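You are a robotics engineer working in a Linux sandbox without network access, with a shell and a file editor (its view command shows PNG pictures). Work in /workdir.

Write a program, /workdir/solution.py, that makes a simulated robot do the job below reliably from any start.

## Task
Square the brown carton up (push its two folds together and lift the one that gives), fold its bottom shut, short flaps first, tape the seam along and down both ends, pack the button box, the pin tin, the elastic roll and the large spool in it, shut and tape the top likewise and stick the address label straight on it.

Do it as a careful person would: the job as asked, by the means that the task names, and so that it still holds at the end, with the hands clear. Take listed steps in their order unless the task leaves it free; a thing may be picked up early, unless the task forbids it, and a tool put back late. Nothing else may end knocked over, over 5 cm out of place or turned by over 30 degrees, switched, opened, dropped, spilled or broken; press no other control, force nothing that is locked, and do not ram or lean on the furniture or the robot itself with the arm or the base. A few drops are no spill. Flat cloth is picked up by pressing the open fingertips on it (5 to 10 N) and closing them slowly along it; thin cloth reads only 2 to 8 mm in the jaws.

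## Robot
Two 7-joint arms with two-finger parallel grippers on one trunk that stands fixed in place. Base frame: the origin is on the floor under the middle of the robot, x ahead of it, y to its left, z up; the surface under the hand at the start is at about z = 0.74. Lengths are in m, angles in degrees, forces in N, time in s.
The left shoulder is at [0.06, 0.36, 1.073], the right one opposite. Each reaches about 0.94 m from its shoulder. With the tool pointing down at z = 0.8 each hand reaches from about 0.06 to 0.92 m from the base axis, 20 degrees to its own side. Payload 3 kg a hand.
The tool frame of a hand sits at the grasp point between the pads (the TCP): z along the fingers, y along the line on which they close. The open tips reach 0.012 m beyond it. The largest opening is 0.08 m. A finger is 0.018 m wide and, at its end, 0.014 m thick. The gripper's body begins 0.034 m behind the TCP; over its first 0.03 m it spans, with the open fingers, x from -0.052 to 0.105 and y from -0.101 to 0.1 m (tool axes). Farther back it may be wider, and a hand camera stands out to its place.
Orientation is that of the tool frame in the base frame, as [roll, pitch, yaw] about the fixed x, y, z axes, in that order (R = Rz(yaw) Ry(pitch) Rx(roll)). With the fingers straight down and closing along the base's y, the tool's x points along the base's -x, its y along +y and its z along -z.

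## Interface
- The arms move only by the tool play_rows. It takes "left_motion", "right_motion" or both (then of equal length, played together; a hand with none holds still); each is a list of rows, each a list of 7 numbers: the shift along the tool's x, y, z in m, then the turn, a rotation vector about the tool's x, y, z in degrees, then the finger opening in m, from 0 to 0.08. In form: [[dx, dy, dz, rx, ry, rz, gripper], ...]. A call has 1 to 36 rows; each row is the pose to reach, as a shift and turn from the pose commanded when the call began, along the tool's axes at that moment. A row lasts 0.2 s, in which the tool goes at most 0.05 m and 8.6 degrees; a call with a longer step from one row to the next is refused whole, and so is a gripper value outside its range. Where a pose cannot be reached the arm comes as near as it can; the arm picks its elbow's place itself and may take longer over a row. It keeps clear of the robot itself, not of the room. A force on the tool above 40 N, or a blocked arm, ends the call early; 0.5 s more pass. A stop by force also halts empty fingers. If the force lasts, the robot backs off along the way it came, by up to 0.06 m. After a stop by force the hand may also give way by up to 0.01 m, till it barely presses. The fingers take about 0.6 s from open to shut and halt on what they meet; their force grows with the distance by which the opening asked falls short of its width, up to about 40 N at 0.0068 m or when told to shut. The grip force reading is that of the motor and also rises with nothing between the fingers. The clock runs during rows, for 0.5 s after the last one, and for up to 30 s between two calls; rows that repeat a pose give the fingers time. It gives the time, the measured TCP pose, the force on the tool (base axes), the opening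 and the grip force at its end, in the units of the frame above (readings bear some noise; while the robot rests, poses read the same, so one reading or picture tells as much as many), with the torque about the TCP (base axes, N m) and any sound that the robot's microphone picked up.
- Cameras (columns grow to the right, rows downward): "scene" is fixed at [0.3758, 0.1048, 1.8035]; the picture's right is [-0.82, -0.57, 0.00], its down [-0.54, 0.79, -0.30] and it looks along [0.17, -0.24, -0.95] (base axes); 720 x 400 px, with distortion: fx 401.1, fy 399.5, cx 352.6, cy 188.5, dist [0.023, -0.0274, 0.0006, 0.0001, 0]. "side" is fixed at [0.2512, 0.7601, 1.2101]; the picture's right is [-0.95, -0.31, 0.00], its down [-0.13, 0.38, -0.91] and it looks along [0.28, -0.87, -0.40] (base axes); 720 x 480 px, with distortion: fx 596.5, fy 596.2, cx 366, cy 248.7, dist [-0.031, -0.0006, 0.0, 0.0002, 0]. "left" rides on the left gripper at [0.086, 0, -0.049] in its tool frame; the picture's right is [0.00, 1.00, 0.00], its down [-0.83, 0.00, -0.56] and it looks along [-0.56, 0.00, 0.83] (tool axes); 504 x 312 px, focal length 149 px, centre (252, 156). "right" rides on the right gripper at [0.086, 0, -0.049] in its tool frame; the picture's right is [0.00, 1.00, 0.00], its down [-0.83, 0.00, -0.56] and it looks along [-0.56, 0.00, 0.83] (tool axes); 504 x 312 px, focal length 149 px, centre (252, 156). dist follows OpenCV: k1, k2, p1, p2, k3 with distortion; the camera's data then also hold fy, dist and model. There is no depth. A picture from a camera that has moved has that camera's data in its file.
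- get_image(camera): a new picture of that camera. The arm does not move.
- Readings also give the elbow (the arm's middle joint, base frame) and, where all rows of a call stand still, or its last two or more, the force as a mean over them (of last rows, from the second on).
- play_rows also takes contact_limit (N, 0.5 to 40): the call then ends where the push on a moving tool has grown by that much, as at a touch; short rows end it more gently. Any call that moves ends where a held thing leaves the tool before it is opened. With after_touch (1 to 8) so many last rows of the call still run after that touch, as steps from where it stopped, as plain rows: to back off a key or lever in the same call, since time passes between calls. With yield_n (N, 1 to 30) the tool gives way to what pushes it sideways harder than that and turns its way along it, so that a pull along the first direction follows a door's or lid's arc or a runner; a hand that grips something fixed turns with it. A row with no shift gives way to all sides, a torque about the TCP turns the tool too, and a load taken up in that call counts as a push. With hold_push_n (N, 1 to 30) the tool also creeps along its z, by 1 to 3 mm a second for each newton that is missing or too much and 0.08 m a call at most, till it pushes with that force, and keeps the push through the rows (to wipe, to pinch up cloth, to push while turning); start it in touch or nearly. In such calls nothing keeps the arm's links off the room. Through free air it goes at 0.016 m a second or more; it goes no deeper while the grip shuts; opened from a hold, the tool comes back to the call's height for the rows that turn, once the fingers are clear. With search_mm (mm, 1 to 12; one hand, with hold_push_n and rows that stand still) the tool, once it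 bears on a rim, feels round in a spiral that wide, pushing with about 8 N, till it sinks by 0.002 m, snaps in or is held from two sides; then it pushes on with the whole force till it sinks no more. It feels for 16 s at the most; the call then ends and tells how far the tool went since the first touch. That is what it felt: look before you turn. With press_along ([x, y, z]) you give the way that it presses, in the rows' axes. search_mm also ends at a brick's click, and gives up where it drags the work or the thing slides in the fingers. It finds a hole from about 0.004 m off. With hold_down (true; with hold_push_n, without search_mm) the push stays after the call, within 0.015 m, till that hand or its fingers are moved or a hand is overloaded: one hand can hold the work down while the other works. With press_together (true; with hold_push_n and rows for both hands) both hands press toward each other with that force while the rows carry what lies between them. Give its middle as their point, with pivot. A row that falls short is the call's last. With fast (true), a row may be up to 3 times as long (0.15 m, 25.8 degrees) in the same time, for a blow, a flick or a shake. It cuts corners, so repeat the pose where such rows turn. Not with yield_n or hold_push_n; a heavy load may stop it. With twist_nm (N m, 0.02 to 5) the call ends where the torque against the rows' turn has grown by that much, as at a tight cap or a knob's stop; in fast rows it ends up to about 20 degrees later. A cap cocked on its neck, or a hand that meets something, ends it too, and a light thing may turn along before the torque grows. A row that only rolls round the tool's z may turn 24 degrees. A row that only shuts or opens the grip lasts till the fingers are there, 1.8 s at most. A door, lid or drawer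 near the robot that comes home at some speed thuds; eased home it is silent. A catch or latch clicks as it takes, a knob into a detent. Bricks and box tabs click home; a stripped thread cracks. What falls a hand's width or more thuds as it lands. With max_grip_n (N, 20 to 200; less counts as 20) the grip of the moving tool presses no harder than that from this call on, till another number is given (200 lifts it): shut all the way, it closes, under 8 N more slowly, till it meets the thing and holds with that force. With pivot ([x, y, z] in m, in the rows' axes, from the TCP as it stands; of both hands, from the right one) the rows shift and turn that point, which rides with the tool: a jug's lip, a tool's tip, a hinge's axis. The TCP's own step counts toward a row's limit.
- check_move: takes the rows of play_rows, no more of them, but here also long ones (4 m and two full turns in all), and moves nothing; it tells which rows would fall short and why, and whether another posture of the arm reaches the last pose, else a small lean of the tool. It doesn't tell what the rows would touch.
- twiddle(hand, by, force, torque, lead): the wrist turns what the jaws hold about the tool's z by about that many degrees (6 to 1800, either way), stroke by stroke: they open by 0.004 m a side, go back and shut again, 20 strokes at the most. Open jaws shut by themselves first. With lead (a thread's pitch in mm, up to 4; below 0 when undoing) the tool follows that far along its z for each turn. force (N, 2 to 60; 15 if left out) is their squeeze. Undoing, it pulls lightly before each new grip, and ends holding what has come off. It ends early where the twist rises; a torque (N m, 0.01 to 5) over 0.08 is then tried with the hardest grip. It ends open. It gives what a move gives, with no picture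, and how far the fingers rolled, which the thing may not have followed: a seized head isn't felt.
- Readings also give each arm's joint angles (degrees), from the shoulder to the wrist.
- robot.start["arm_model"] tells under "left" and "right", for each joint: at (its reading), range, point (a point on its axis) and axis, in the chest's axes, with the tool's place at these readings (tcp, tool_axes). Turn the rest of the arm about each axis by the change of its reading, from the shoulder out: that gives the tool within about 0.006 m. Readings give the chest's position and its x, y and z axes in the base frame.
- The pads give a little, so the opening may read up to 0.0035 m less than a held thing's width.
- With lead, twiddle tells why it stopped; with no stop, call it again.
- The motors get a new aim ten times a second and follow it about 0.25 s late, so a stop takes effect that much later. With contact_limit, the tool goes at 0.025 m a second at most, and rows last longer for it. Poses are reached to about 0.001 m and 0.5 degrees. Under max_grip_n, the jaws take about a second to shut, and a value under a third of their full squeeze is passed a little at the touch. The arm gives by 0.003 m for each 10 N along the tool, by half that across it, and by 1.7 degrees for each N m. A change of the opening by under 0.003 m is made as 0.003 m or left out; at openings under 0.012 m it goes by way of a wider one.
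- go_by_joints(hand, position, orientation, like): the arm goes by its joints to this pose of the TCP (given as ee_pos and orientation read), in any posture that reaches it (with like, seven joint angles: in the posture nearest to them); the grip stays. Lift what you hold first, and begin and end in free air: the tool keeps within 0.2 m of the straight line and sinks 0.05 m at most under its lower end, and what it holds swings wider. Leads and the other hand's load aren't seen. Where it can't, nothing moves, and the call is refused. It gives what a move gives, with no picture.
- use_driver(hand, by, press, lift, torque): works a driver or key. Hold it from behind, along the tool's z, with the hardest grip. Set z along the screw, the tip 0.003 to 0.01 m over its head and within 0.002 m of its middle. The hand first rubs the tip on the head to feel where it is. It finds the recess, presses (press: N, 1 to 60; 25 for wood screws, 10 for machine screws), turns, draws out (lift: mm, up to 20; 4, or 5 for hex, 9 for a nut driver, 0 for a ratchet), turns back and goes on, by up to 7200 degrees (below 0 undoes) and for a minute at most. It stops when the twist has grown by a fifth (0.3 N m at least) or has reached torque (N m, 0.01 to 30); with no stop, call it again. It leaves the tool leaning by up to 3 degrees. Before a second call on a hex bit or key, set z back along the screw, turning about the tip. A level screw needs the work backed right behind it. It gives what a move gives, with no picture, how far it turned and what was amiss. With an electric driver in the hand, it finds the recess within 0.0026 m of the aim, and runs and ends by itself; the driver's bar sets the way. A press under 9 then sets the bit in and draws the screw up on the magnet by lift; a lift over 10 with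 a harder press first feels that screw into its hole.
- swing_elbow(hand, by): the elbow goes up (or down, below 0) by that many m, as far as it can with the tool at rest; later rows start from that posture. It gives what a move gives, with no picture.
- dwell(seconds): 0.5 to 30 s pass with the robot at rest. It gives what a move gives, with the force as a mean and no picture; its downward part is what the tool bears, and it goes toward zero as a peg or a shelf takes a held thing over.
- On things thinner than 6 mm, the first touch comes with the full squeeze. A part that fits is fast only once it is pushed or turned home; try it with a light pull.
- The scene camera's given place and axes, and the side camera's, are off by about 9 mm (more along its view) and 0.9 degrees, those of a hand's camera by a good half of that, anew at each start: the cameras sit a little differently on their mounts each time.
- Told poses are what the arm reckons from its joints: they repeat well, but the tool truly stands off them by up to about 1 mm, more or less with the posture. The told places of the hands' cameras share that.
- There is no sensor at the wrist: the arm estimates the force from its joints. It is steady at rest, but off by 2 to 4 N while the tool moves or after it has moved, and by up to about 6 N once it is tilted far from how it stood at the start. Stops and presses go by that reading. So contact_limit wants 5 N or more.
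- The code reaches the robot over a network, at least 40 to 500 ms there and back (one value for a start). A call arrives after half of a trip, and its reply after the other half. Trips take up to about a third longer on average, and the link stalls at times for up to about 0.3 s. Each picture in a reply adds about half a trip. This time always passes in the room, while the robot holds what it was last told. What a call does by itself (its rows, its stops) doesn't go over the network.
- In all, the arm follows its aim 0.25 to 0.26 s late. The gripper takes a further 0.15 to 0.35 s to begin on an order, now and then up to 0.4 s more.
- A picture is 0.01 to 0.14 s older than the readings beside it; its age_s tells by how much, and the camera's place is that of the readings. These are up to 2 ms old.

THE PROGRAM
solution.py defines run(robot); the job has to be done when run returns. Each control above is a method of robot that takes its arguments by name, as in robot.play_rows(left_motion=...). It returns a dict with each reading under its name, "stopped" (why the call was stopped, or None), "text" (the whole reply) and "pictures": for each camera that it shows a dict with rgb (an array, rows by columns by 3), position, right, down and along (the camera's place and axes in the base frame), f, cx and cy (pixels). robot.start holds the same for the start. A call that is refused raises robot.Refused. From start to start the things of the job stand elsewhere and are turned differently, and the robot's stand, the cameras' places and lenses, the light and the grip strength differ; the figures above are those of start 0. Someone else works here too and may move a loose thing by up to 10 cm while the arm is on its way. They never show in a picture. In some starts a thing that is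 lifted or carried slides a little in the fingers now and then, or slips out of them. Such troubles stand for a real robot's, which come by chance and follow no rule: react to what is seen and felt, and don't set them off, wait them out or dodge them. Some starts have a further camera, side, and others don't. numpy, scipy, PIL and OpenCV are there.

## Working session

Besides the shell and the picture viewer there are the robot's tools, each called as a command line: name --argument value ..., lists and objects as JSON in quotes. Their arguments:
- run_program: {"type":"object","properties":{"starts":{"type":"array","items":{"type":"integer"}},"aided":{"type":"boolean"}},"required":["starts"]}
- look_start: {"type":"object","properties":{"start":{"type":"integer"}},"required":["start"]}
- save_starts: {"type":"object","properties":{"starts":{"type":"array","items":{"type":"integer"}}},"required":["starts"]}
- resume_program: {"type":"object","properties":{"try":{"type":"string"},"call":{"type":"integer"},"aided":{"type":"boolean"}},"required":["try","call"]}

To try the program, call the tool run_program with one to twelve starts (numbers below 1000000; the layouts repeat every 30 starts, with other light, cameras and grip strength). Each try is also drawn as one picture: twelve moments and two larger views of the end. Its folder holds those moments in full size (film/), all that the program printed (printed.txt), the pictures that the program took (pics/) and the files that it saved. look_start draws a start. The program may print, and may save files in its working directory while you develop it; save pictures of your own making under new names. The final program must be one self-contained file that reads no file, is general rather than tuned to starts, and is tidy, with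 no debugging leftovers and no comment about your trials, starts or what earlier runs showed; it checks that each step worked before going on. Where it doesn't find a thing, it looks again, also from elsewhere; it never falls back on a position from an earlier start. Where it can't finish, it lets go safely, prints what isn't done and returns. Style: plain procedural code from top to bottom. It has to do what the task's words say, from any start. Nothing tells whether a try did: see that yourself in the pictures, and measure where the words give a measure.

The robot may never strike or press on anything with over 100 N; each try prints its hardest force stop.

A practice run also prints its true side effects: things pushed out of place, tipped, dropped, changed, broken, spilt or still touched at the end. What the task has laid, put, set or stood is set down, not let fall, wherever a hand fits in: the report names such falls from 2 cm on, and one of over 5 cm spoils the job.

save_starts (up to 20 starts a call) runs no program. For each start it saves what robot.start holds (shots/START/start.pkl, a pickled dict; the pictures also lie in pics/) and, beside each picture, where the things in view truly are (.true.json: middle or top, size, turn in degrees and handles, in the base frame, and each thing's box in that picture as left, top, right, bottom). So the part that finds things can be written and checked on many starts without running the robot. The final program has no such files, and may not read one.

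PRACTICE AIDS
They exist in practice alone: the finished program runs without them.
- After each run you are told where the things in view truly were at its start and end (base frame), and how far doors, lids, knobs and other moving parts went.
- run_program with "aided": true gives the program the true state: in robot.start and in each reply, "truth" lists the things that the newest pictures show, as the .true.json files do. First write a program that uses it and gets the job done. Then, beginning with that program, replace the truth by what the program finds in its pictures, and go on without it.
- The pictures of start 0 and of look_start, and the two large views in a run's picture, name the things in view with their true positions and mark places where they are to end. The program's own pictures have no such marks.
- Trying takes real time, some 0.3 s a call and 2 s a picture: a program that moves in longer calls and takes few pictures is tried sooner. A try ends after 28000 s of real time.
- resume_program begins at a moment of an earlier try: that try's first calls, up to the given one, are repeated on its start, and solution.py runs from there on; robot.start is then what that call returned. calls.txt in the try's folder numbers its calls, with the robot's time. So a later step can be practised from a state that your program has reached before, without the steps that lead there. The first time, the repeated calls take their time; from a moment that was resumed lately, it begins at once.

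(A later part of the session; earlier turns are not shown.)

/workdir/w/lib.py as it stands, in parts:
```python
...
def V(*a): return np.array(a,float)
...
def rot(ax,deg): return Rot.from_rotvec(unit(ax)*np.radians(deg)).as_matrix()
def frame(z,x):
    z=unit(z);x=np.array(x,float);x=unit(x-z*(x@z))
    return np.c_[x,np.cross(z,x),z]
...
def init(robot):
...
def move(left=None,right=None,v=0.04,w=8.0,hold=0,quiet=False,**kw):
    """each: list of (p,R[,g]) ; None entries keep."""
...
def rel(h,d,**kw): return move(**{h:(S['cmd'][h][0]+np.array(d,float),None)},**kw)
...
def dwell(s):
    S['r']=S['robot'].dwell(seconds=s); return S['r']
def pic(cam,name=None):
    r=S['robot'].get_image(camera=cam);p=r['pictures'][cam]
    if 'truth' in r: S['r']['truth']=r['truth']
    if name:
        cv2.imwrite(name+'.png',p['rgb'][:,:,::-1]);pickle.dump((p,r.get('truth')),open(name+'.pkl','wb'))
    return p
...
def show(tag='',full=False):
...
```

View /workdir/w/a.png

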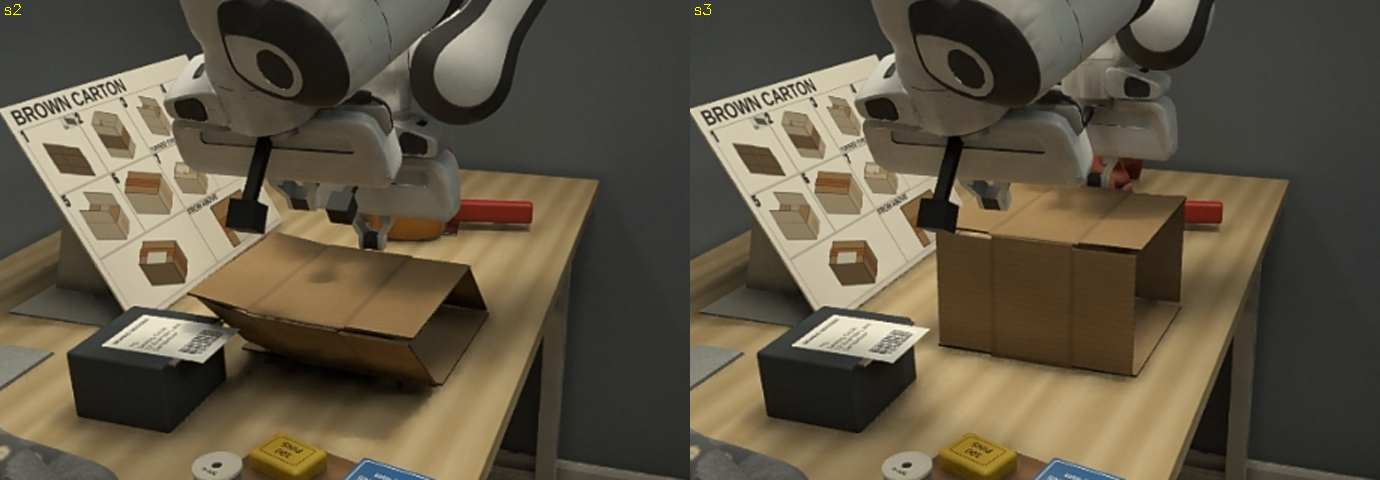

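```bash
cd /workdir; ls; ls runs; cat w/lib.py; cat solution.py
```

```text
pics
runs
shots
solution.py
start0
w
003_start6
004_start6
005_start6
006_start6
007_start6
008_start0
009_start0
010_start0
011_start0
012_start0
013_start0
014_start0
015_start0
import numpy as np, json, os, sys, time, pickle, cv2
from scipy.spatial.transform import Rotation as Rot
np.set_printoptions(precision=4,suppress=True,linewidth=200)
X,Y,Z=np.eye(3)
S={'cmd':{},'g':{},'n':0}
def V(*a): return np.array(a,float)
def unit(v): v=np.array(v,float); return v/np.linalg.norm(v)
def rot(ax,deg): return Rot.from_rotvec(unit(ax)*np.radians(deg)).as_matrix()
def frame(z,x):
    z=unit(z);x=np.array(x,float);x=unit(x-z*(x@z))
    return np.c_[x,np.cross(z,x),z]
def down(yaw=0): return rot(Z,yaw)@frame(-Z,-X)
def meas(h):
    r=S['r']; return np.array(r[h+'_ee_pos']), Rot.from_euler('xyz',r[h+'_orientation'],degrees=True).as_matrix()
def force(h): return np.array(S['r'][h+'_force'])
def width(h): return S['r'][h+'_width']
def init(robot):
    S['robot']=robot;S['r']=robot.start
    if 'left_ee_pos' not in S['r']: S['r']=robot.dwell(seconds=0.5)
    for h in('left','right'):
        S['cmd'][h]=meas(h);S['g'][h]=0.08 if width(h)>0.078 else 0.0
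    import glob
    if robot.start.get('time',1)>0:
        t=S['r']['time']
        fs=[f for f in glob.glob('/workdir/w/states/*.pkl') if 0<=t-float(os.path.basename(f).split('_')[0])+0.05<40]
        best=None
        for f in fs:
            d=pickle.load(open(f,'rb'))
            e=max(np.linalg.norm(d['at'][h]-meas(h)[0]) for h in('left','right'))
            if e<0.0012 and (best is None or (d['t'],os.path.getmtime(f))>best[0]): best=((d['t'],os.path.getmtime(f)),d)
        if best: S.update(best[1]['S']);print('restored state of t=',best[0][0],'now',t)
def key(a=True): return '/workdir/w/states/%.1f_%d.pkl'%(S['r']['time'],os.getpid())
def save():
    pickle.dump({'t':S['r']['time'],'at':{h:meas(h)[0] for h in('left','right')},'S':{k:v for k,v in S.items() if k not in('robot','r')}},open(key(),'wb'))
def sync(h): S['cmd'][h]=meas(h)
def ang(A,B): return np.degrees(Rot.from_matrix(A.T@B).magnitude())
def lerp(a,b,t):
    return (a[0]+(b[0]-a[0])*t, a[1]@Rot.from_rotvec(Rot.from_matrix(a[1].T@b[1]).as_rotvec()*t).as_matrix())
def move(left=None,right=None,v=0.04,w=8.0,hold=0,quiet=False,**kw):
    """each: list of (p,R[,g]) ; None entries keep."""
    paths={h:(p if isinstance(p,list) else [p]) for h,p in(('left',left),('right',right)) if p is not None}
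    n=max(len(p) for p in paths.values())
    cur={h:S['cmd'][h] for h in paths}; g={h:S['g'][h] for h in paths}
    rows={h:[] for h in paths}
    for i in range(n):
        nxt={};k=1
        for h,p in paths.items():
            q=p[min(i,len(p)-1)]
            nxt[h]=(cur[h][0] if q[0] is None else np.array(q[0],float),cur[h][1] if q[1] is None else q[1])
            if len(q)>2: g[h]=q[2]
            k=max(k,int(np.ceil(np.linalg.norm(nxt[h][0]-cur[h][0])/v-1e-6)),int(np.ceil(ang(cur[h][1],nxt[h][1])/w-1e-6)))
        for h in paths:
            rows[h]+=[lerp(cur[h],nxt[h],j/k)+(g[h],) for j in range(1,k+1)]
        cur=nxt
    for h in paths: rows[h]+=[rows[h][-1]]*hold
    N=len(next(iter(rows.values())));i=0
    while i<N:
        j=i+1
        while j<N and j-i<36 and all(ang(S['cmd'][h][1],rows[h][j][1])<170 for h in paths): j+=1
        a={}
        for h in paths:
            p0,R0=S['cmd'][h]
            a[h+'_motion']=[[float(x) for x in list(R0.T@(p-p0))+list(np.degrees(Rot.from_matrix(R0.T@R).as_rotvec()))+[gg]] for p,R,gg in rows[h][i:j]]
        r=S['r']=S['robot'].play_rows(**a,**kw)
        for h in paths:
            S['cmd'][h]=rows[h][j-1][:2];S['g'][h]=rows[h][j-1][2]
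            e=np.linalg.norm(meas(h)[0]-S['cmd'][h][0]);ea=ang(meas(h)[1],S['cmd'][h][1])
            if r['stopped'] or 'hold_push_n' in kw or 'yield_n' in kw or e>0.012 or ea>6: sync(h)
            if not quiet: print(f"t={r['time']:.1f} {h[0].upper()} p={meas(h)[0]} err={e*1000:.1f}mm/{ea:.1f} F={force(h)} w={width(h)} j={np.round(r[h+'_joint angles']).astype(int)}")
        ex=[l for l in r['text'].split('\n') if not l.startswith(('stops so far','time','left_','right_','chest','left joints','right joints'))]
        if r['stopped'] or ex: print('   !!',' | '.join(ex)[:260])
        save()
        if r['stopped']: return r
        i=j
    return r
def grip(h,g,hold=3,**kw): return move(**{h:(None,None,g)},hold=hold,**kw)
def rel(h,d,**kw): return move(**{h:(S['cmd'][h][0]+np.array(d,float),None)},**kw)
def go(h,p,R=None,g=None,**kw): return move(**{h:(p,R) if g is None else (p,R,g)},**kw)
def joints(h,p,R,like=None):
    kw={} if like is None else {'like':[float(x) for x in like]}
    r=S['r']=S['robot'].go_by_joints(hand=h,position=[float(x) for x in p],orientation=[float(x) for x in Rot.from_matrix(R).as_euler('xyz',degrees=True)],**kw)
    sync(h);print(f"t={r['time']:.1f} {h[0].upper()} byjoints p={meas(h)[0]} j={np.round(r[h+'_joint angles']).astype(int)}",r['stopped'])
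    save();return r
def dwell(s):
    S['r']=S['robot'].dwell(seconds=s); return S['r']
def pic(cam,name=None):
    r=S['robot'].get_image(camera=cam);p=r['pictures'][cam]
    if 'truth' in r: S['r']['truth']=r['truth']
    if name:
        cv2.imwrite(name+'.png',p['rgb'][:,:,::-1]);pickle.dump((p,r.get('truth')),open(name+'.pkl','wb'))
    return p
def truth(): return {t['name']:t for t in S['r'].get('truth',[])}
def show(tag='',full=False):
    T=truth();o=[]
    for n,t in T.items():
        if n=='brown carton': o.insert(0,f"C {t['centre']} yaw {t['yaw']} tilt {t['tilt']}")
        elif 'now' in t: o.append({'wall':'W','bottom':'B','top':'T'}[n.split()[3]]+n.split()[2][0]+f"={t['now']:.0f}")
        elif 'tape gun' in n:
            if S.get('showgun'): o.append(f"gun {t['centre']} yaw {t['yaw']} tilt {t['tilt']} h {t['handles'][0]}")
        elif 'tape' in n: o.append(f"{n} {({k:v for k,v in t.items() if k not in('name','box')})}")
    print('TRUTH',tag,' '.join(o[:1]+sorted(o[1:])))
    if full: print(T)
def ray(p,uv):
    uv=np.array(uv,float).reshape(-1,1,2)
    K=np.array([[p['f'],0,p['cx']],[0,p.get('fy',p['f']),p['cy']],[0,0,1]])
    n=cv2.undistortPoints(uv,K,np.array(p.get('dist',[0]*5),float)).reshape(-1,2)
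    return n[:,:1]*np.array(p['right'])+n[:,1:]*np.array(p['down'])+np.array(p['along'])
def onz(p,uv,z):
    d=ray(p,uv);o=np.array(p['position']);return o+d*((z-o[2])/d[:,2:])
def proj(p,P):
    P=np.array(P,float);q=(P.reshape(-1,3)-np.array(p['position']))@np.array([p['right'],p['down'],p['along']]).T
    x,y=q[:,0]/q[:,2],q[:,1]/q[:,2]
    k1,k2,p1,p2,k3=p.get('dist',[0]*5);r2=np.minimum(x*x+y*y,4);s=1+k1*r2+k2*r2*r2+k3*r2**3
    u=(x*s+2*p1*x*y+p2*(r2+2*x*x))*p['f']+p['cx'];v=(y*s+p1*(r2+2*y*y)+2*p2*x*y)*p.get('fy',p['f'])+p['cy']
    u[q[:,2]<=0.005]=-1e4
    return np.c_[u,v].reshape(P.shape[:-1]+(2,))
def load(f):
    p=json.load(open(f+'.json'));p['rgb']=cv2.imread(f+'.png')[:,:,::-1];return p
def ortho(p,o,a,b,na,nb,res):
    """rows along a, cols along b"""
    A,B=np.meshgrid(np.arange(na),np.arange(nb),indexing='ij')
    uv=proj(p,np.array(o)+A[...,None]*res*np.array(a)+B[...,None]*res*np.array(b)).astype(np.float32)
    return cv2.remap(np.ascontiguousarray(p['rgb']),uv[...,0],uv[...,1],cv2.INTER_CUBIC)
ROLLER=V(-0.197,-0.034,0.0)  # in tool axes
def gunpose(c,n,t,th):
    """roller centre c; n into the surface; t travel; th: angle of n from a towards b"""
    n=unit(n);t=unit(t);s,k=np.sin(np.radians(th)),np.cos(np.radians(th))
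    a=n*k+t*s; b=n*s-t*k
    R=np.c_[-a,b,-np.cross(a,b)]
    return np.array(c)-R@ROLLER,R
import sys;sys.path.insert(0,'/workdir/w')
from lib import *
def run(robot):
    init(robot)
    def arc(a,pre=0.004):
        s,c=np.sin(np.radians(a)),np.cos(np.radians(a))
        return V(0.58,-0.242-(0.14-pre)*c-0.002*s-0.0097,0.743+(0.14-pre)*s-0.002*c+0.011)
    def sweep(a,b):
        move(right=[(arc(a+(b-a)*s),None) for s in np.linspace(0,1,int(abs(b-a)/3)+2)[1:]],hold=2);show(b)
    sweep(70,78)
    rel('left',V(0,0.02,0.01),v=0.005);show()
    rel('left',V(0,0.05,0.2));show()
    for a in range(78,150,12): sweep(a,a+12)
    pic('side','s2')
    for a in range(150,78,-12): sweep(a,a-12)
    pic('side','s3')
```

```bash
cd /workdir; cat runs/015_start0/calls.txt | tail -30; cat shots/0/pics/000_scene.true.json | head -150
```

```text
25 37.6 s play_rows
26 39.4 s play_rows
27 39.5 s get_image
28 41.6 s play_rows
29 43.8 s play_rows
30 46.6 s play_rows
31 50.3 s dwell
32 53.1 s play_rows
33 53.2 s get_image
34 54.9 s play_rows
35 56.7 s play_rows
36 58.6 s play_rows
37 60.4 s play_rows
38 62.0 s play_rows
39 63.8 s play_rows
40 65.6 s play_rows
41 67.6 s play_rows
42 69.6 s play_rows
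43 71.6 s play_rows
44 73.7 s play_rows
45 75.7 s play_rows
46 76.8 s play_rows
47 77.0 s get_image
48 78.0 s play_rows
49 80.1 s play_rows
50 82.1 s play_rows
51 84.1 s play_rows
52 86.1 s play_rows
53 88.2 s play_rows
54 88.3 s get_image
{"time_s": 0.0, "things": [{"name": "brown carton", "centre": [0.58, -0.15, 0.742], "size": [0.2, 0.101, 0.004], "yaw": -90.0, "tilt": 0, "foot_top_z": [0.74, 0.743]}, {"name": "button box", "centre": [0.453, 0.183, 0.76], "size": [0.07, 0.048, 0.024], "yaw": -11.0, "tilt": 0, "foot_top_z": [0.748, 0.772], "box": [295, 306, 329, 342]}, {"name": "brown carton inside", "top": [0.535, -0.15, 0.813], "size": [0.188, 0.128], "yaw": -90.0}, {"name": "pin tin", "centre": [0.554, 0.158, 0.758], "size": [0.06, 0.044, 0.02], "yaw": -19.0, "tilt": 0, "foot_top_z": [0.748, 0.768], "box": [272, 277, 299, 306]}, {"name": "elastic roll", "centre": [0.474, 0.268, 0.76], "size": [0.054, 0.054, 0.024], "yaw": -14.0, "tilt": 0, "foot_top_z": [0.748, 0.772], "box": [277, 337, 297, 362]}, {"name": "large spool", "centre": [0.575, 0.244, 0.776], "size": [0.04, 0.04, 0.056], "yaw": -14.0, "tilt": 0, "foot_top_z": [0.748, 0.804], "box": [245, 308, 267, 324]}, {"name": "address label", "centre": [0.719, 0.07, 0.815], "size": [0.076, 0.114, 0.0], "yaw": -90.0, "tilt": 0, "foot_top_z": [0.814, 0.816], "box": [223, 199, 278, 248]}, {"name": "notions board", "centre": [0.514, 0.213, 0.744], "size": [0.2, 0.17, 0.008], "yaw": -14.0, "tilt": 0, "foot_top_z": [0.74, 0.748], "box": [239, 267, 338, 374]}, {"name": "grey cardigan", "centre": [0.745, 0.309, 0.768], "corners": [[0.67, 0.242, 0.745], [0.809, 0.224, 0.743], [0.813, 0.341, 0.748], [0.658, 0.347, 0.776]], "top_z": 0.832, "own_corners": [[0.753, 0.383, 0.743], [0.815, 0.23, 0.743], [0.744, 0.255, 0.745], [0.688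, 0.311, 0.742]], "lies_open": 0.16, "neck": [0.802, 0.337, 0.742], "box": [155, 257, 230, 327]}, {"name": "brown carton back top flap", "centre": [0.666, -0.29, 0.751], "handles": [[0.694, -0.29, 0.751]], "moves": "turns", "axis": [0.0, 1.0, 0.0], "pivot": [0.631, -0.29, 0.751], "now": 0.0, "shut_open": [90.0, 0.0], "box": [319, 105, 378, 169]}, {"name": "brown carton back wall", "centre": [0.58, -0.29, 0.751], "moves": "turns", "axis": [-1.0, 0.0, 0.0], "pivot": [0.58, -0.39, 0.749], "now": 178.0, "shut_open": [90.0, 0.0], "box": [340, 116, 408, 189]}, {"name": "brown carton back bottom flap", "centre": [0.494, -0.29, 0.751], "handles": [[0.467, -0.322, 0.751]], "moves": "turns", "axis": [0.0, -1.0, 0.0], "pivot": [0.529, -0.29, 0.751], "now": 0.0, "shut_open": [90.0, 0.0], "box": [371, 135, 429, 202]}, {"name": "label feeder", "centre": [0.745, 0.07, 0.777], "size": [0.12, 0.118, 0.075], "yaw": -90.0, "tilt": 0, "foot_top_z": [0.74, 0.815], "box": [210, 187, 278, 252]}, {"name": "brown carton front top flap", "centre": [0.666, -0.15, 0.742], "handles": [[0.694, -0.15, 0.742]], "moves": "turns", "axis": [0.0, -1.0, 0.0], "pivot": [0.631, -0.15, 0.742], "now": 0.0, "shut_open": [90.0, 0.0], "box": [290, 156, 340, 205]}, {"name": "brown carton left top flap", "centre": [0.662, -0.12, 0.748], "handles": [[0.69, -0.12, 0.748]], "moves": "turns", "axis": [0.0, 1.0, -0.03], "pivot": [0.627, -0.12, 0.748], "now": 0.0, "shut_open": [90.0, 0.0], "box": [292, 158, 340, 210]}, {"name": "brown carton left wall", "centre": [0.58, -0.12, 0.748], "moves": "turns", "axis": [-1.0, 0.0, 0.0], "pivot": [0.58, -0.19, 0.749], "now": 2.0, "shut_open": [90.0, 0.0], "box": [311, 170, 368, 230]}]}
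```

View /workdir/start0/pics/000_scene.png

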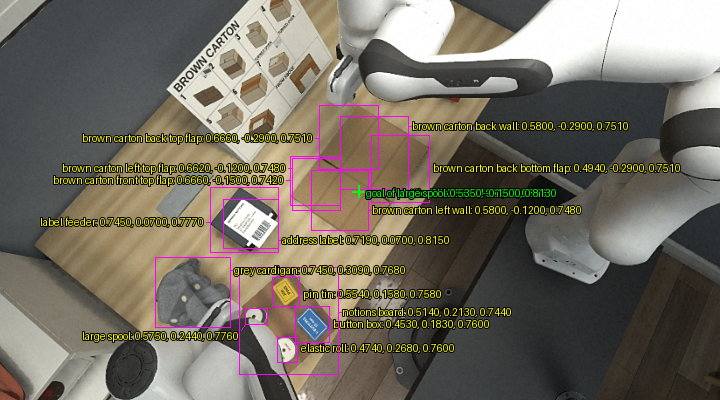

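View /workdir/start0/pics/000_side.png

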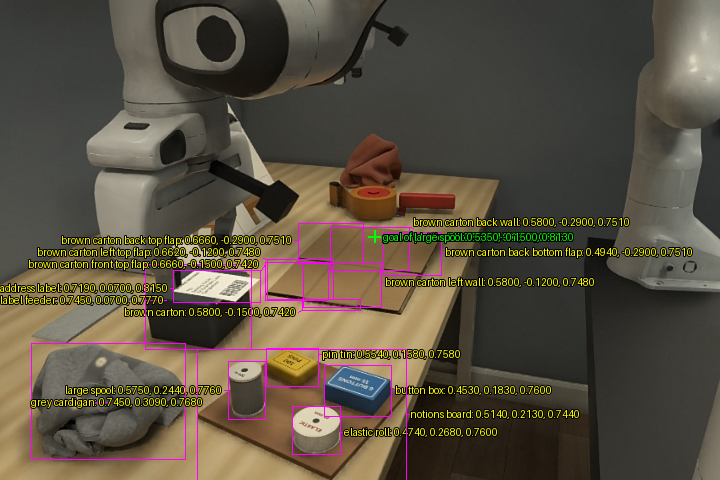

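```bash
cd /workdir; cat > solution.py <<'E'
import sys;sys.path.insert(0,'/workdir/w')
from lib import *
def run(robot):
    init(robot)
    dwell(0.5);show()
    rel('right',V(0,0,0.012),v=0.003);show()
    rel('right',V(0,0,0.03),v=0.01);show()
    rel('right',V(0,-0.1,0.15));show()
    for i in range(3):
        dwell(5);show()
    pic('side','s1');pic('scene','s2')
E
```

```text
(no output)
```

resume_program --try "015_start0" --call 52 --aided true

```text
start 0: the program ran to its end; ended at 109 s after 9 calls; force stops 2, the hardest at 50 N; side effects: none; picture: runs/016_start0/film.png
truly, at the start (base frame, m): brown carton middle [0.58, -0.15, 0.742], turned -90.0 degrees; button box middle [0.453, 0.183, 0.76], turned -11.0 degrees; brown carton inside top [0.535, -0.15, 0.813], turned -90.0 degrees; pin tin middle [0.554, 0.158, 0.758], turned -19.0 degrees; elastic roll middle [0.474, 0.268, 0.76], turned -14.0 degrees; large spool middle [0.575, 0.244, 0.776], turned -14.0 degrees; address label middle [0.719, 0.07, 0.815], turned -90.0 degrees; notions board middle [0.514, 0.213, 0.744], turned -14.0 degrees; grey cardigan middle [0.745, 0.309, 0.768], its own corners (two of the hem, then the upper outer ends) [[0.753, 0.383, 0.743], [0.815, 0.23, 0.743], [0.744, 0.255, 0.745], [0.688, 0.311, 0.742]], the middle of its top edge [0.802, 0.337, 0.742], 16% lying open; brown carton back top flap middle [0.666, -0.29, 0.751], turned to 0.0 degrees (shut 90.0, open 0.0); brown carton back wall middle [0.58, -0.29, 0.751], turned to 178.0 degrees (shut 90.0, open 0.0); brown carton back bottom flap middle [0.494, -0.29, 0.751], turned to 0.0 degrees (shut 90.0, open 0.0); label feeder middle [0.745, 0.07, 0.777], turned -90.0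 degrees; brown carton front top flap middle [0.666, -0.15, 0.742], turned to 0.0 degrees (shut 90.0, open 0.0); brown carton left top flap middle [0.662, -0.12, 0.748], turned to 0.0 degrees (shut 90.0, open 0.0); brown carton left wall middle [0.58, -0.12, 0.748], turned to 2.0 degrees (shut 90.0, open 0.0)
truly, at the end (base frame, m): brown carton middle [0.583, -0.159, 0.742], turned -92.0 degrees; button box middle [0.453, 0.183, 0.76], turned -11.0 degrees; pin tin middle [0.554, 0.158, 0.758], turned -19.0 degrees; elastic roll middle [0.474, 0.268, 0.76], turned -14.0 degrees; large spool middle [0.575, 0.244, 0.776], turned -14.0 degrees; address label middle [0.719, 0.071, 0.815], turned -90.0 degrees; brown carton left wall middle [0.587, -0.059, 0.814], turned to 88.6 degrees (shut 90.0, open 0.0); brown carton left bottom flap middle [0.504, -0.056, 0.814], turned to 0.0 degrees (shut 90.0, open 0.0); brown carton left top flap middle [0.669, -0.064, 0.814], turned to 2.6 degrees (shut 90.0, open 0.0); brown carton back wall middle [0.583, -0.163, 0.885], turned to 91.4 degrees (shut 90.0, open 0.0); brown carton back bottom flap middle [0.497, -0.16, 0.885], turned to 0.0 degrees (shut 90.0, open 0.0); brown carton back top flap middle [0.669, -0.166, 0.886], turned to -1.3 degrees (shut 90.0, open 0.0); label feeder middle [0.745, 0.07, 0.777], turned -90.0 degrees; brown carton right wall middle [0.579, -0.263, 0.814], turned to 88.6 degrees (shut 90.0, open 0.0); notions board middle [0.514, 0.213, 0.744], turned -14.0 degrees; brown carton right top flap middle [0.662, -0.266, 0.813], turned to -0.0 degrees (shut 90.0, open 0.0)
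truly, parts that move: brown carton back top flap turns from 90 (shut) to 0 (open) degrees: 0 at the start, -9.2 to 0 on the way, -1.3 at the end; brown carton back wall turns from 90 (shut) to 0 (open) degrees: 178 at the start, 45 to 178 on the way, 91.4 at the end; brown carton back bottom flap turns from 90 (shut) to 0 (open) degrees: 0 at the start, 0 to 0 on the way, 0 at the end; brown carton front top flap turns from 90 (shut) to 0 (open) degrees: 0 at the start, 0 to 0.2 on the way, 0.2 at the end; brown carton left top flap turns from 90 (shut) to 0 (open) degrees: 0 at the start, 0 to 14.7 on the way, 2.6 at the end; brown carton left wall turns from 90 (shut) to 0 (open) degrees: 2 at the start, 2 to 135 on the way, 88.6 at the end; brown carton right wall turns from 90 (shut) to 0 (open) degrees: 39 at the start, 39 to 135 on the way, 88.6 at the end; brown carton left bottom flap turns from 90 (shut) to 0 (open) degrees: 0 at the start, 0 to 0 on the way, 0 at the end
restored state of t= 86.1 now 86.1
TRUTH  C [0.583, -0.16, 0.742] yaw -92.0 tilt 0 Bb=0 Bf=1 Bl=0 Br=-0 Tb=-1 Tf=0 Wb=83 Wl=97 Wr=97
t=88.7 R p=[ 0.5806 -0.2539  0.9008] err=1.4mm/0.2 F=[-0.1  1.  -1.4] w=0.0 j=[ 19  12  -7 132   3  36 100]
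TRUTH  C [0.583, -0.159, 0.742] yaw -92.0 tilt 0 Bb=0 Bl=0 Br=-0 Tb=-1 Tf=0 Tl=3 Wb=90 Wl=90 Wr=90
t=89.9 R p=[ 0.5807 -0.2535  0.9307] err=1.5mm/0.1 F=[0.1 0.6 0.9] w=0.0 j=[ 19   8  -7 131   2  40 101]
TRUTH  C [0.583, -0.159, 0.742] yaw -92.0 tilt 0 Bb=0 Bl=0 Br=-0 Tb=-1 Tf=0 Tl=3 Wb=91 Wl=89 Wr=89
t=91.5 R p=[ 0.5792 -0.3534  1.0804] err=1.8mm/0.5 F=[-0.5  0.1  0.3] w=0.0 j=[ 13  -6 -12 124  -1  61  92]
TRUTH  C [0.583, -0.159, 0.742] yaw -92.0 tilt 0 Bb=0 Bl=0 Tb=-1 Tl=3 Wb=91 Wl=89 Wr=89
TRUTH  C [0.583, -0.159, 0.742] yaw -92.0 tilt 0 Bb=0 Bl=0 Tb=-1 Tl=3 Wb=91 Wl=89 Wr=89
TRUTH  C [0.583, -0.159, 0.742] yaw -92.0 tilt 0 Bb=0 Bl=0 Tb=-1 Tl=3 Wb=91 Wl=89 Wr=89
TRUTH  C [0.583, -0.159, 0.742] yaw -92.0 tilt 0 Bb=0 Bl=0 Tb=-1 Tl=3 Wb=91 Wl=89 Wr=89
```

```bash
cd /workdir; tail -3 runs/016_start0/calls.txt; cat >> w/lib.py <<'E'
def hold_poses(c,u,az,half,off,al=50,open_=0.04):
    """both hands on the short walls; c centre, u long axis (to the left), az azimuth about u, off contact offset along mid-up"""
    up=rot(u,az)@Z;out={}
    for h,s in(('left',1),('right',-1)):
        z=-s*u*np.cos(np.radians(al))-up*np.sin(np.radians(al))
        R=frame(z,up)
        tip=c+off+s*u*half
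        out[h]=(tip-R@V(0.009,0,0.012),R,open_)
    return out
E
cat > solution.py <<'E'
import sys;sys.path.insert(0,'/workdir/w')
from lib import *
def run(robot):
    init(robot)
    c=V(0.583,-0.161,0.8135);u=rot(Z,-2)@Y;f=np.cross(u,Z)
    off=-0.015*f+0.025*Z
    H=hold_poses(c,u,-45,0.13,off+0.12*Z)
    move(left=H['left'],right=H['right'])
    move(**hold_poses(c,u,-45,0.115,off),hold=1)
    pic('side','s1')
    move(**hold_poses(c,u,-45,0.104,off),v=0.004,hold=2);show()
    move(**hold_poses(c,u,-45,0.102,off),v=0.004,hold=2);show()
    move(**hold_poses(c,u,-45,0.100,off),v=0.004,hold=2);show()
    move(**hold_poses(c,u,-45,0.099,off),v=0.004,hold=2);show()
    c2=c+V(0,0,0.09)
    move(**hold_poses(c2,u,-45,0.099,off),v=0.02,hold=2);show()
    P=[hold_poses(c2,u,-45+a,0.099,rot(u,a)@off) for a in np.linspace(0,90,16)[1:]]
    move(left=[p['left'] for p in P],right=[p['right'] for p in P],hold=2);show()
    pic('side','s2')
    c3=V(c[0],c[1],0.74+0.1205)
    o2=rot(u,90)@off
    move(**hold_poses(c3+0.004*Z,u,45,0.099,o2),v=0.01,hold=2);show()
    move(**hold_poses(c3,u,45,0.099,o2),v=0.01,hold=2);show()
    move(**hold_poses(c3,u,45,0.115,o2),v=0.004,hold=2);show()
    move(**hold_poses(c3,u,45,0.16,o2+0.05*Z),hold=2);show()
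    pic('side','s3');pic('scene','s4')
E
```

```text
59 108.3 s dwell
60 108.5 s get_image
61 108.7 s get_image
```

resume_program --try "016_start0" --call 56 --aided true

```text
start 0: the program ran to its end; ended at 114 s after 16 calls; force stops 0; side effects: none; picture: runs/017_start0/film.png
truly, at the start (base frame, m): brown carton middle [0.58, -0.15, 0.742], turned -90.0 degrees; button box middle [0.453, 0.183, 0.76], turned -11.0 degrees; brown carton inside top [0.535, -0.15, 0.813], turned -90.0 degrees; pin tin middle [0.554, 0.158, 0.758], turned -19.0 degrees; elastic roll middle [0.474, 0.268, 0.76], turned -14.0 degrees; large spool middle [0.575, 0.244, 0.776], turned -14.0 degrees; address label middle [0.719, 0.07, 0.815], turned -90.0 degrees; notions board middle [0.514, 0.213, 0.744], turned -14.0 degrees; grey cardigan middle [0.745, 0.309, 0.768], its own corners (two of the hem, then the upper outer ends) [[0.753, 0.383, 0.743], [0.815, 0.23, 0.743], [0.744, 0.255, 0.745], [0.688, 0.311, 0.742]], the middle of its top edge [0.802, 0.337, 0.742], 16% lying open; brown carton back top flap middle [0.666, -0.29, 0.751], turned to 0.0 degrees (shut 90.0, open 0.0); brown carton back wall middle [0.58, -0.29, 0.751], turned to 178.0 degrees (shut 90.0, open 0.0); brown carton back bottom flap middle [0.494, -0.29, 0.751], turned to 0.0 degrees (shut 90.0, open 0.0); label feeder middle [0.745, 0.07, 0.777], turned -90.0 degrees; brown carton front top flap middle [0.666, -0.15, 0.742], turned to 0.0 degrees (shut 90.0, open 0.0); brown carton left top flap middle [0.662, -0.12, 0.748], turned to 0.0 degrees (shut 90.0, open 0.0); brown carton left wall middle [0.58, -0.12, 0.748], turned to 2.0 degrees (shut 90.0, open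 0.0)
truly, at the end (base frame, m): brown carton middle [0.58, -0.157, 0.742], turned -92.0 degrees; button box middle [0.453, 0.183, 0.76], turned -11.0 degrees; pin tin middle [0.554, 0.158, 0.758], turned -19.0 degrees; elastic roll middle [0.474, 0.268, 0.76], turned -14.0 degrees; large spool middle [0.575, 0.244, 0.776], turned -14.0 degrees; address label middle [0.719, 0.071, 0.815], turned -90.0 degrees; brown carton right wall middle [0.577, -0.26, 0.814], turned to 88.6 degrees (shut 90.0, open 0.0); brown carton left wall middle [0.583, -0.057, 0.814], turned to 88.6 degrees (shut 90.0, open 0.0); brown carton right top flap middle [0.659, -0.263, 0.813], turned to -0.0 degrees (shut 90.0, open 0.0); brown carton left top flap middle [0.666, -0.061, 0.814], turned to 2.5 degrees (shut 90.0, open 0.0); brown carton right bottom flap middle [0.494, -0.258, 0.813], turned to -0.0 degrees (shut 90.0, open 0.0); brown carton left bottom flap middle [0.501, -0.054, 0.814], turned to 0.0 degrees (shut 90.0, open 0.0); brown carton back wall middle [0.58, -0.16, 0.885], turned to 91.4 degrees (shut 90.0, open 0.0); brown carton back top flap middle [0.666, -0.163, 0.886], turned to -1.2 degrees (shut 90.0, open 0.0); label feeder middle [0.745, 0.07, 0.777], turned -90.0 degrees; brown carton back bottom flap middle [0.494, -0.157, 0.885], turned to 0.0 degrees (shut 90.0, open 0.0)
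truly, parts that move: brown carton back top flap turns from 90 (shut) to 0 (open) degrees: 0 at the start, -1.3 to 0 on the way, -1.2 at the end; brown carton back wall turns from 90 (shut) to 0 (open) degrees: 178 at the start, 83.2 to 178 on the way, 91.4 at the end; brown carton back bottom flap turns from 90 (shut) to 0 (open) degrees: 0 at the start, 0 to 0 on the way, 0 at the end; brown carton front top flap turns from 90 (shut) to 0 (open) degrees: 0 at the start, 0 to 1.3 on the way, 1.3 at the end; brown carton left top flap turns from 90 (shut) to 0 (open) degrees: 0 at the start, 0 to 2.6 on the way, 2.5 at the end; brown carton left wall turns from 90 (shut) to 0 (open) degrees: 2 at the start, 2 to 96.8 on the way, 88.6 at the end; brown carton right wall turns from 90 (shut) to 0 (open) degrees: 96.8 at the start, 88.6 to 96.8 on the way, 88.6 at the end; brown carton right top flap turns from 90 (shut) to 0 (open) degrees: -0 at the start, -0 to -0 on the way, -0 at the end
 3.6] w=0.0401 j=[-13  42  49 134  -2 -33  87]
t=102.0 R p=[ 0.561  -0.2899  0.8814] err=43.5mm/0.2 F=[-0.1  3.1  4.9] w=0.0401 j=[ 28  12 -28 144 115  47 -27]
   !! left hand out of reach, approached as far as the arm can: row 2 (row 2: joint 6 at its end (1 is at the shoulder); short by 0.005 m and 0.0 degrees)
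TRUTH  C [0.583, -0.159, 0.742] yaw -92.0 tilt 0 Bb=0 Bf=1 Bl=0 Br=-0 Tb=-1 Tf=0 Tl=3 Tr=-0 Wb=91 Wl=89
t=103.3 L p=[ 0.5712 -0.0377  0.9293] err=9.4mm/0.7 F=[-1.2  1.2  1.8] w=0.0401 j=[-13  42  52 132   3 -33  83]
t=103.3 R p=[ 0.561  -0.2748  0.9313] err=1.1mm/0.2 F=[0.5 1.5 3. ] w=0.0401 j=[ 30   3 -27 145 111  40 -20]
   !! left hand out of reach, approached as far as the arm can: row 3 (row 3: joint 6 at its end (1 is at the shoulder); short by 0.009 m and 1.0 degrees)
TRUTH  C [0.583, -0.159, 0.742] yaw -92.0 tilt 0 Bb=0 Bf=1 Bl=0 Br=-0 Tb=-1 Tf=0 Tl=3 Tr=-0 Wb=91 Wl=89
t=107.3 L p=[ 0.6156 -0.0401  0.9191] err=8.6mm/0.6 F=[1.3 0.6 2.5] w=0.0401 j=[ -2  53  35  79  28  76 119]
t=107.3 R p=[ 0.6064 -0.2763  0.9211] err=0.8mm/0.2 F=[1.6 1.1 1.4] w=0.0401 j=[ 18  39 -29  94  51 104  83]
TRUTH  C [0.583, -0.159, 0.742] yaw -92.0 tilt 0 Bb=0 Bl=0 Br=-0 Tb=-1 Tf=0 Tl=3 Tr=-0 Wb=91 Wl=89
t=109.3 L p=[ 0.615  -0.0398  0.8798] err=8.9mm/0.6 F=[1.3 0.2 2.9] w=0.0401 j=[ -1  56  34  78  27  74 117]
t=109.3 R p=[ 0.6064 -0.2765  0.8821] err=1.0mm/0.2 F=[ 0.8 -1.1  2.5] w=0.0401 j=[ 18  43 -28  94  52 101  81]
TRUTH  C [0.58, -0.157, 0.742] yaw -92.0 tilt 0 Bb=0 Bl=0 Br=-0 Tb=-1 Tf=1 Tl=2 Tr=-0 Wb=90 Wl=90 Wr=90
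t=110.6 L p=[ 0.6151 -0.0396  0.876 ] err=9.1mm/0.6 F=[0.9 0.1 2.9] w=0.0401 j=[  0  57  33  78  27  74 117]
t=110.6 R p=[ 0.6063 -0.2763  0.8784] err=1.0mm/0.2 F=[1.6 0.7 2.6] w=0.0401 j=[ 18  43 -28  94  52 101  81]
TRUTH  C [0.58, -0.157, 0.742] yaw -92.0 tilt 0 Bb=0 Bl=0 Br=-0 Tb=-1 Tf=1 Tl=2 Tr=-0 Wb=90 Wl=90 Wr=90
t=112.4 L p=[ 0.6156 -0.0239  0.8755] err=8.9mm/0.6 F=[ 0.6 -0.6  1.3] w=0.0401 j=[ -2  56  33  80  28  74 115]
t=112.4 R p=[ 0.6065 -0.2922  0.8782] err=1.0mm/0.2 F=[ 0.2 -0.9  1.7] w=0.0401 j=[ 16  44 -28  93  51 102  80]
TRUTH  C [0.58, -0.157, 0.742] yaw -92.0 tilt 0 Bb=0 Bl=0 Br=-0 Tb=-1 Tl=2 Tr=-0 Wb=91 Wl=89 Wr=89
t=113.8 L p=[0.6181 0.0215 0.9261] err=9.3mm/0.6 F=[1.2 0.4 1.7] w=0.0401 j=[ -7  48  34  85  29  78 115]
t=113.8 R p=[ 0.6042 -0.3369  0.9284] err=0.7mm/0.2 F=[1.6 0.1 1.4] w=0.0401 j=[ 15  40 -32  92  48 108  80]
TRUTH  C [0.58, -0.157, 0.742] yaw -92.0 tilt 0 Bb=0 Bl=0 Br=-0 Tb=-1 Tl=2 Tr=-0 Wb=91 Wl=89 Wr=89
```

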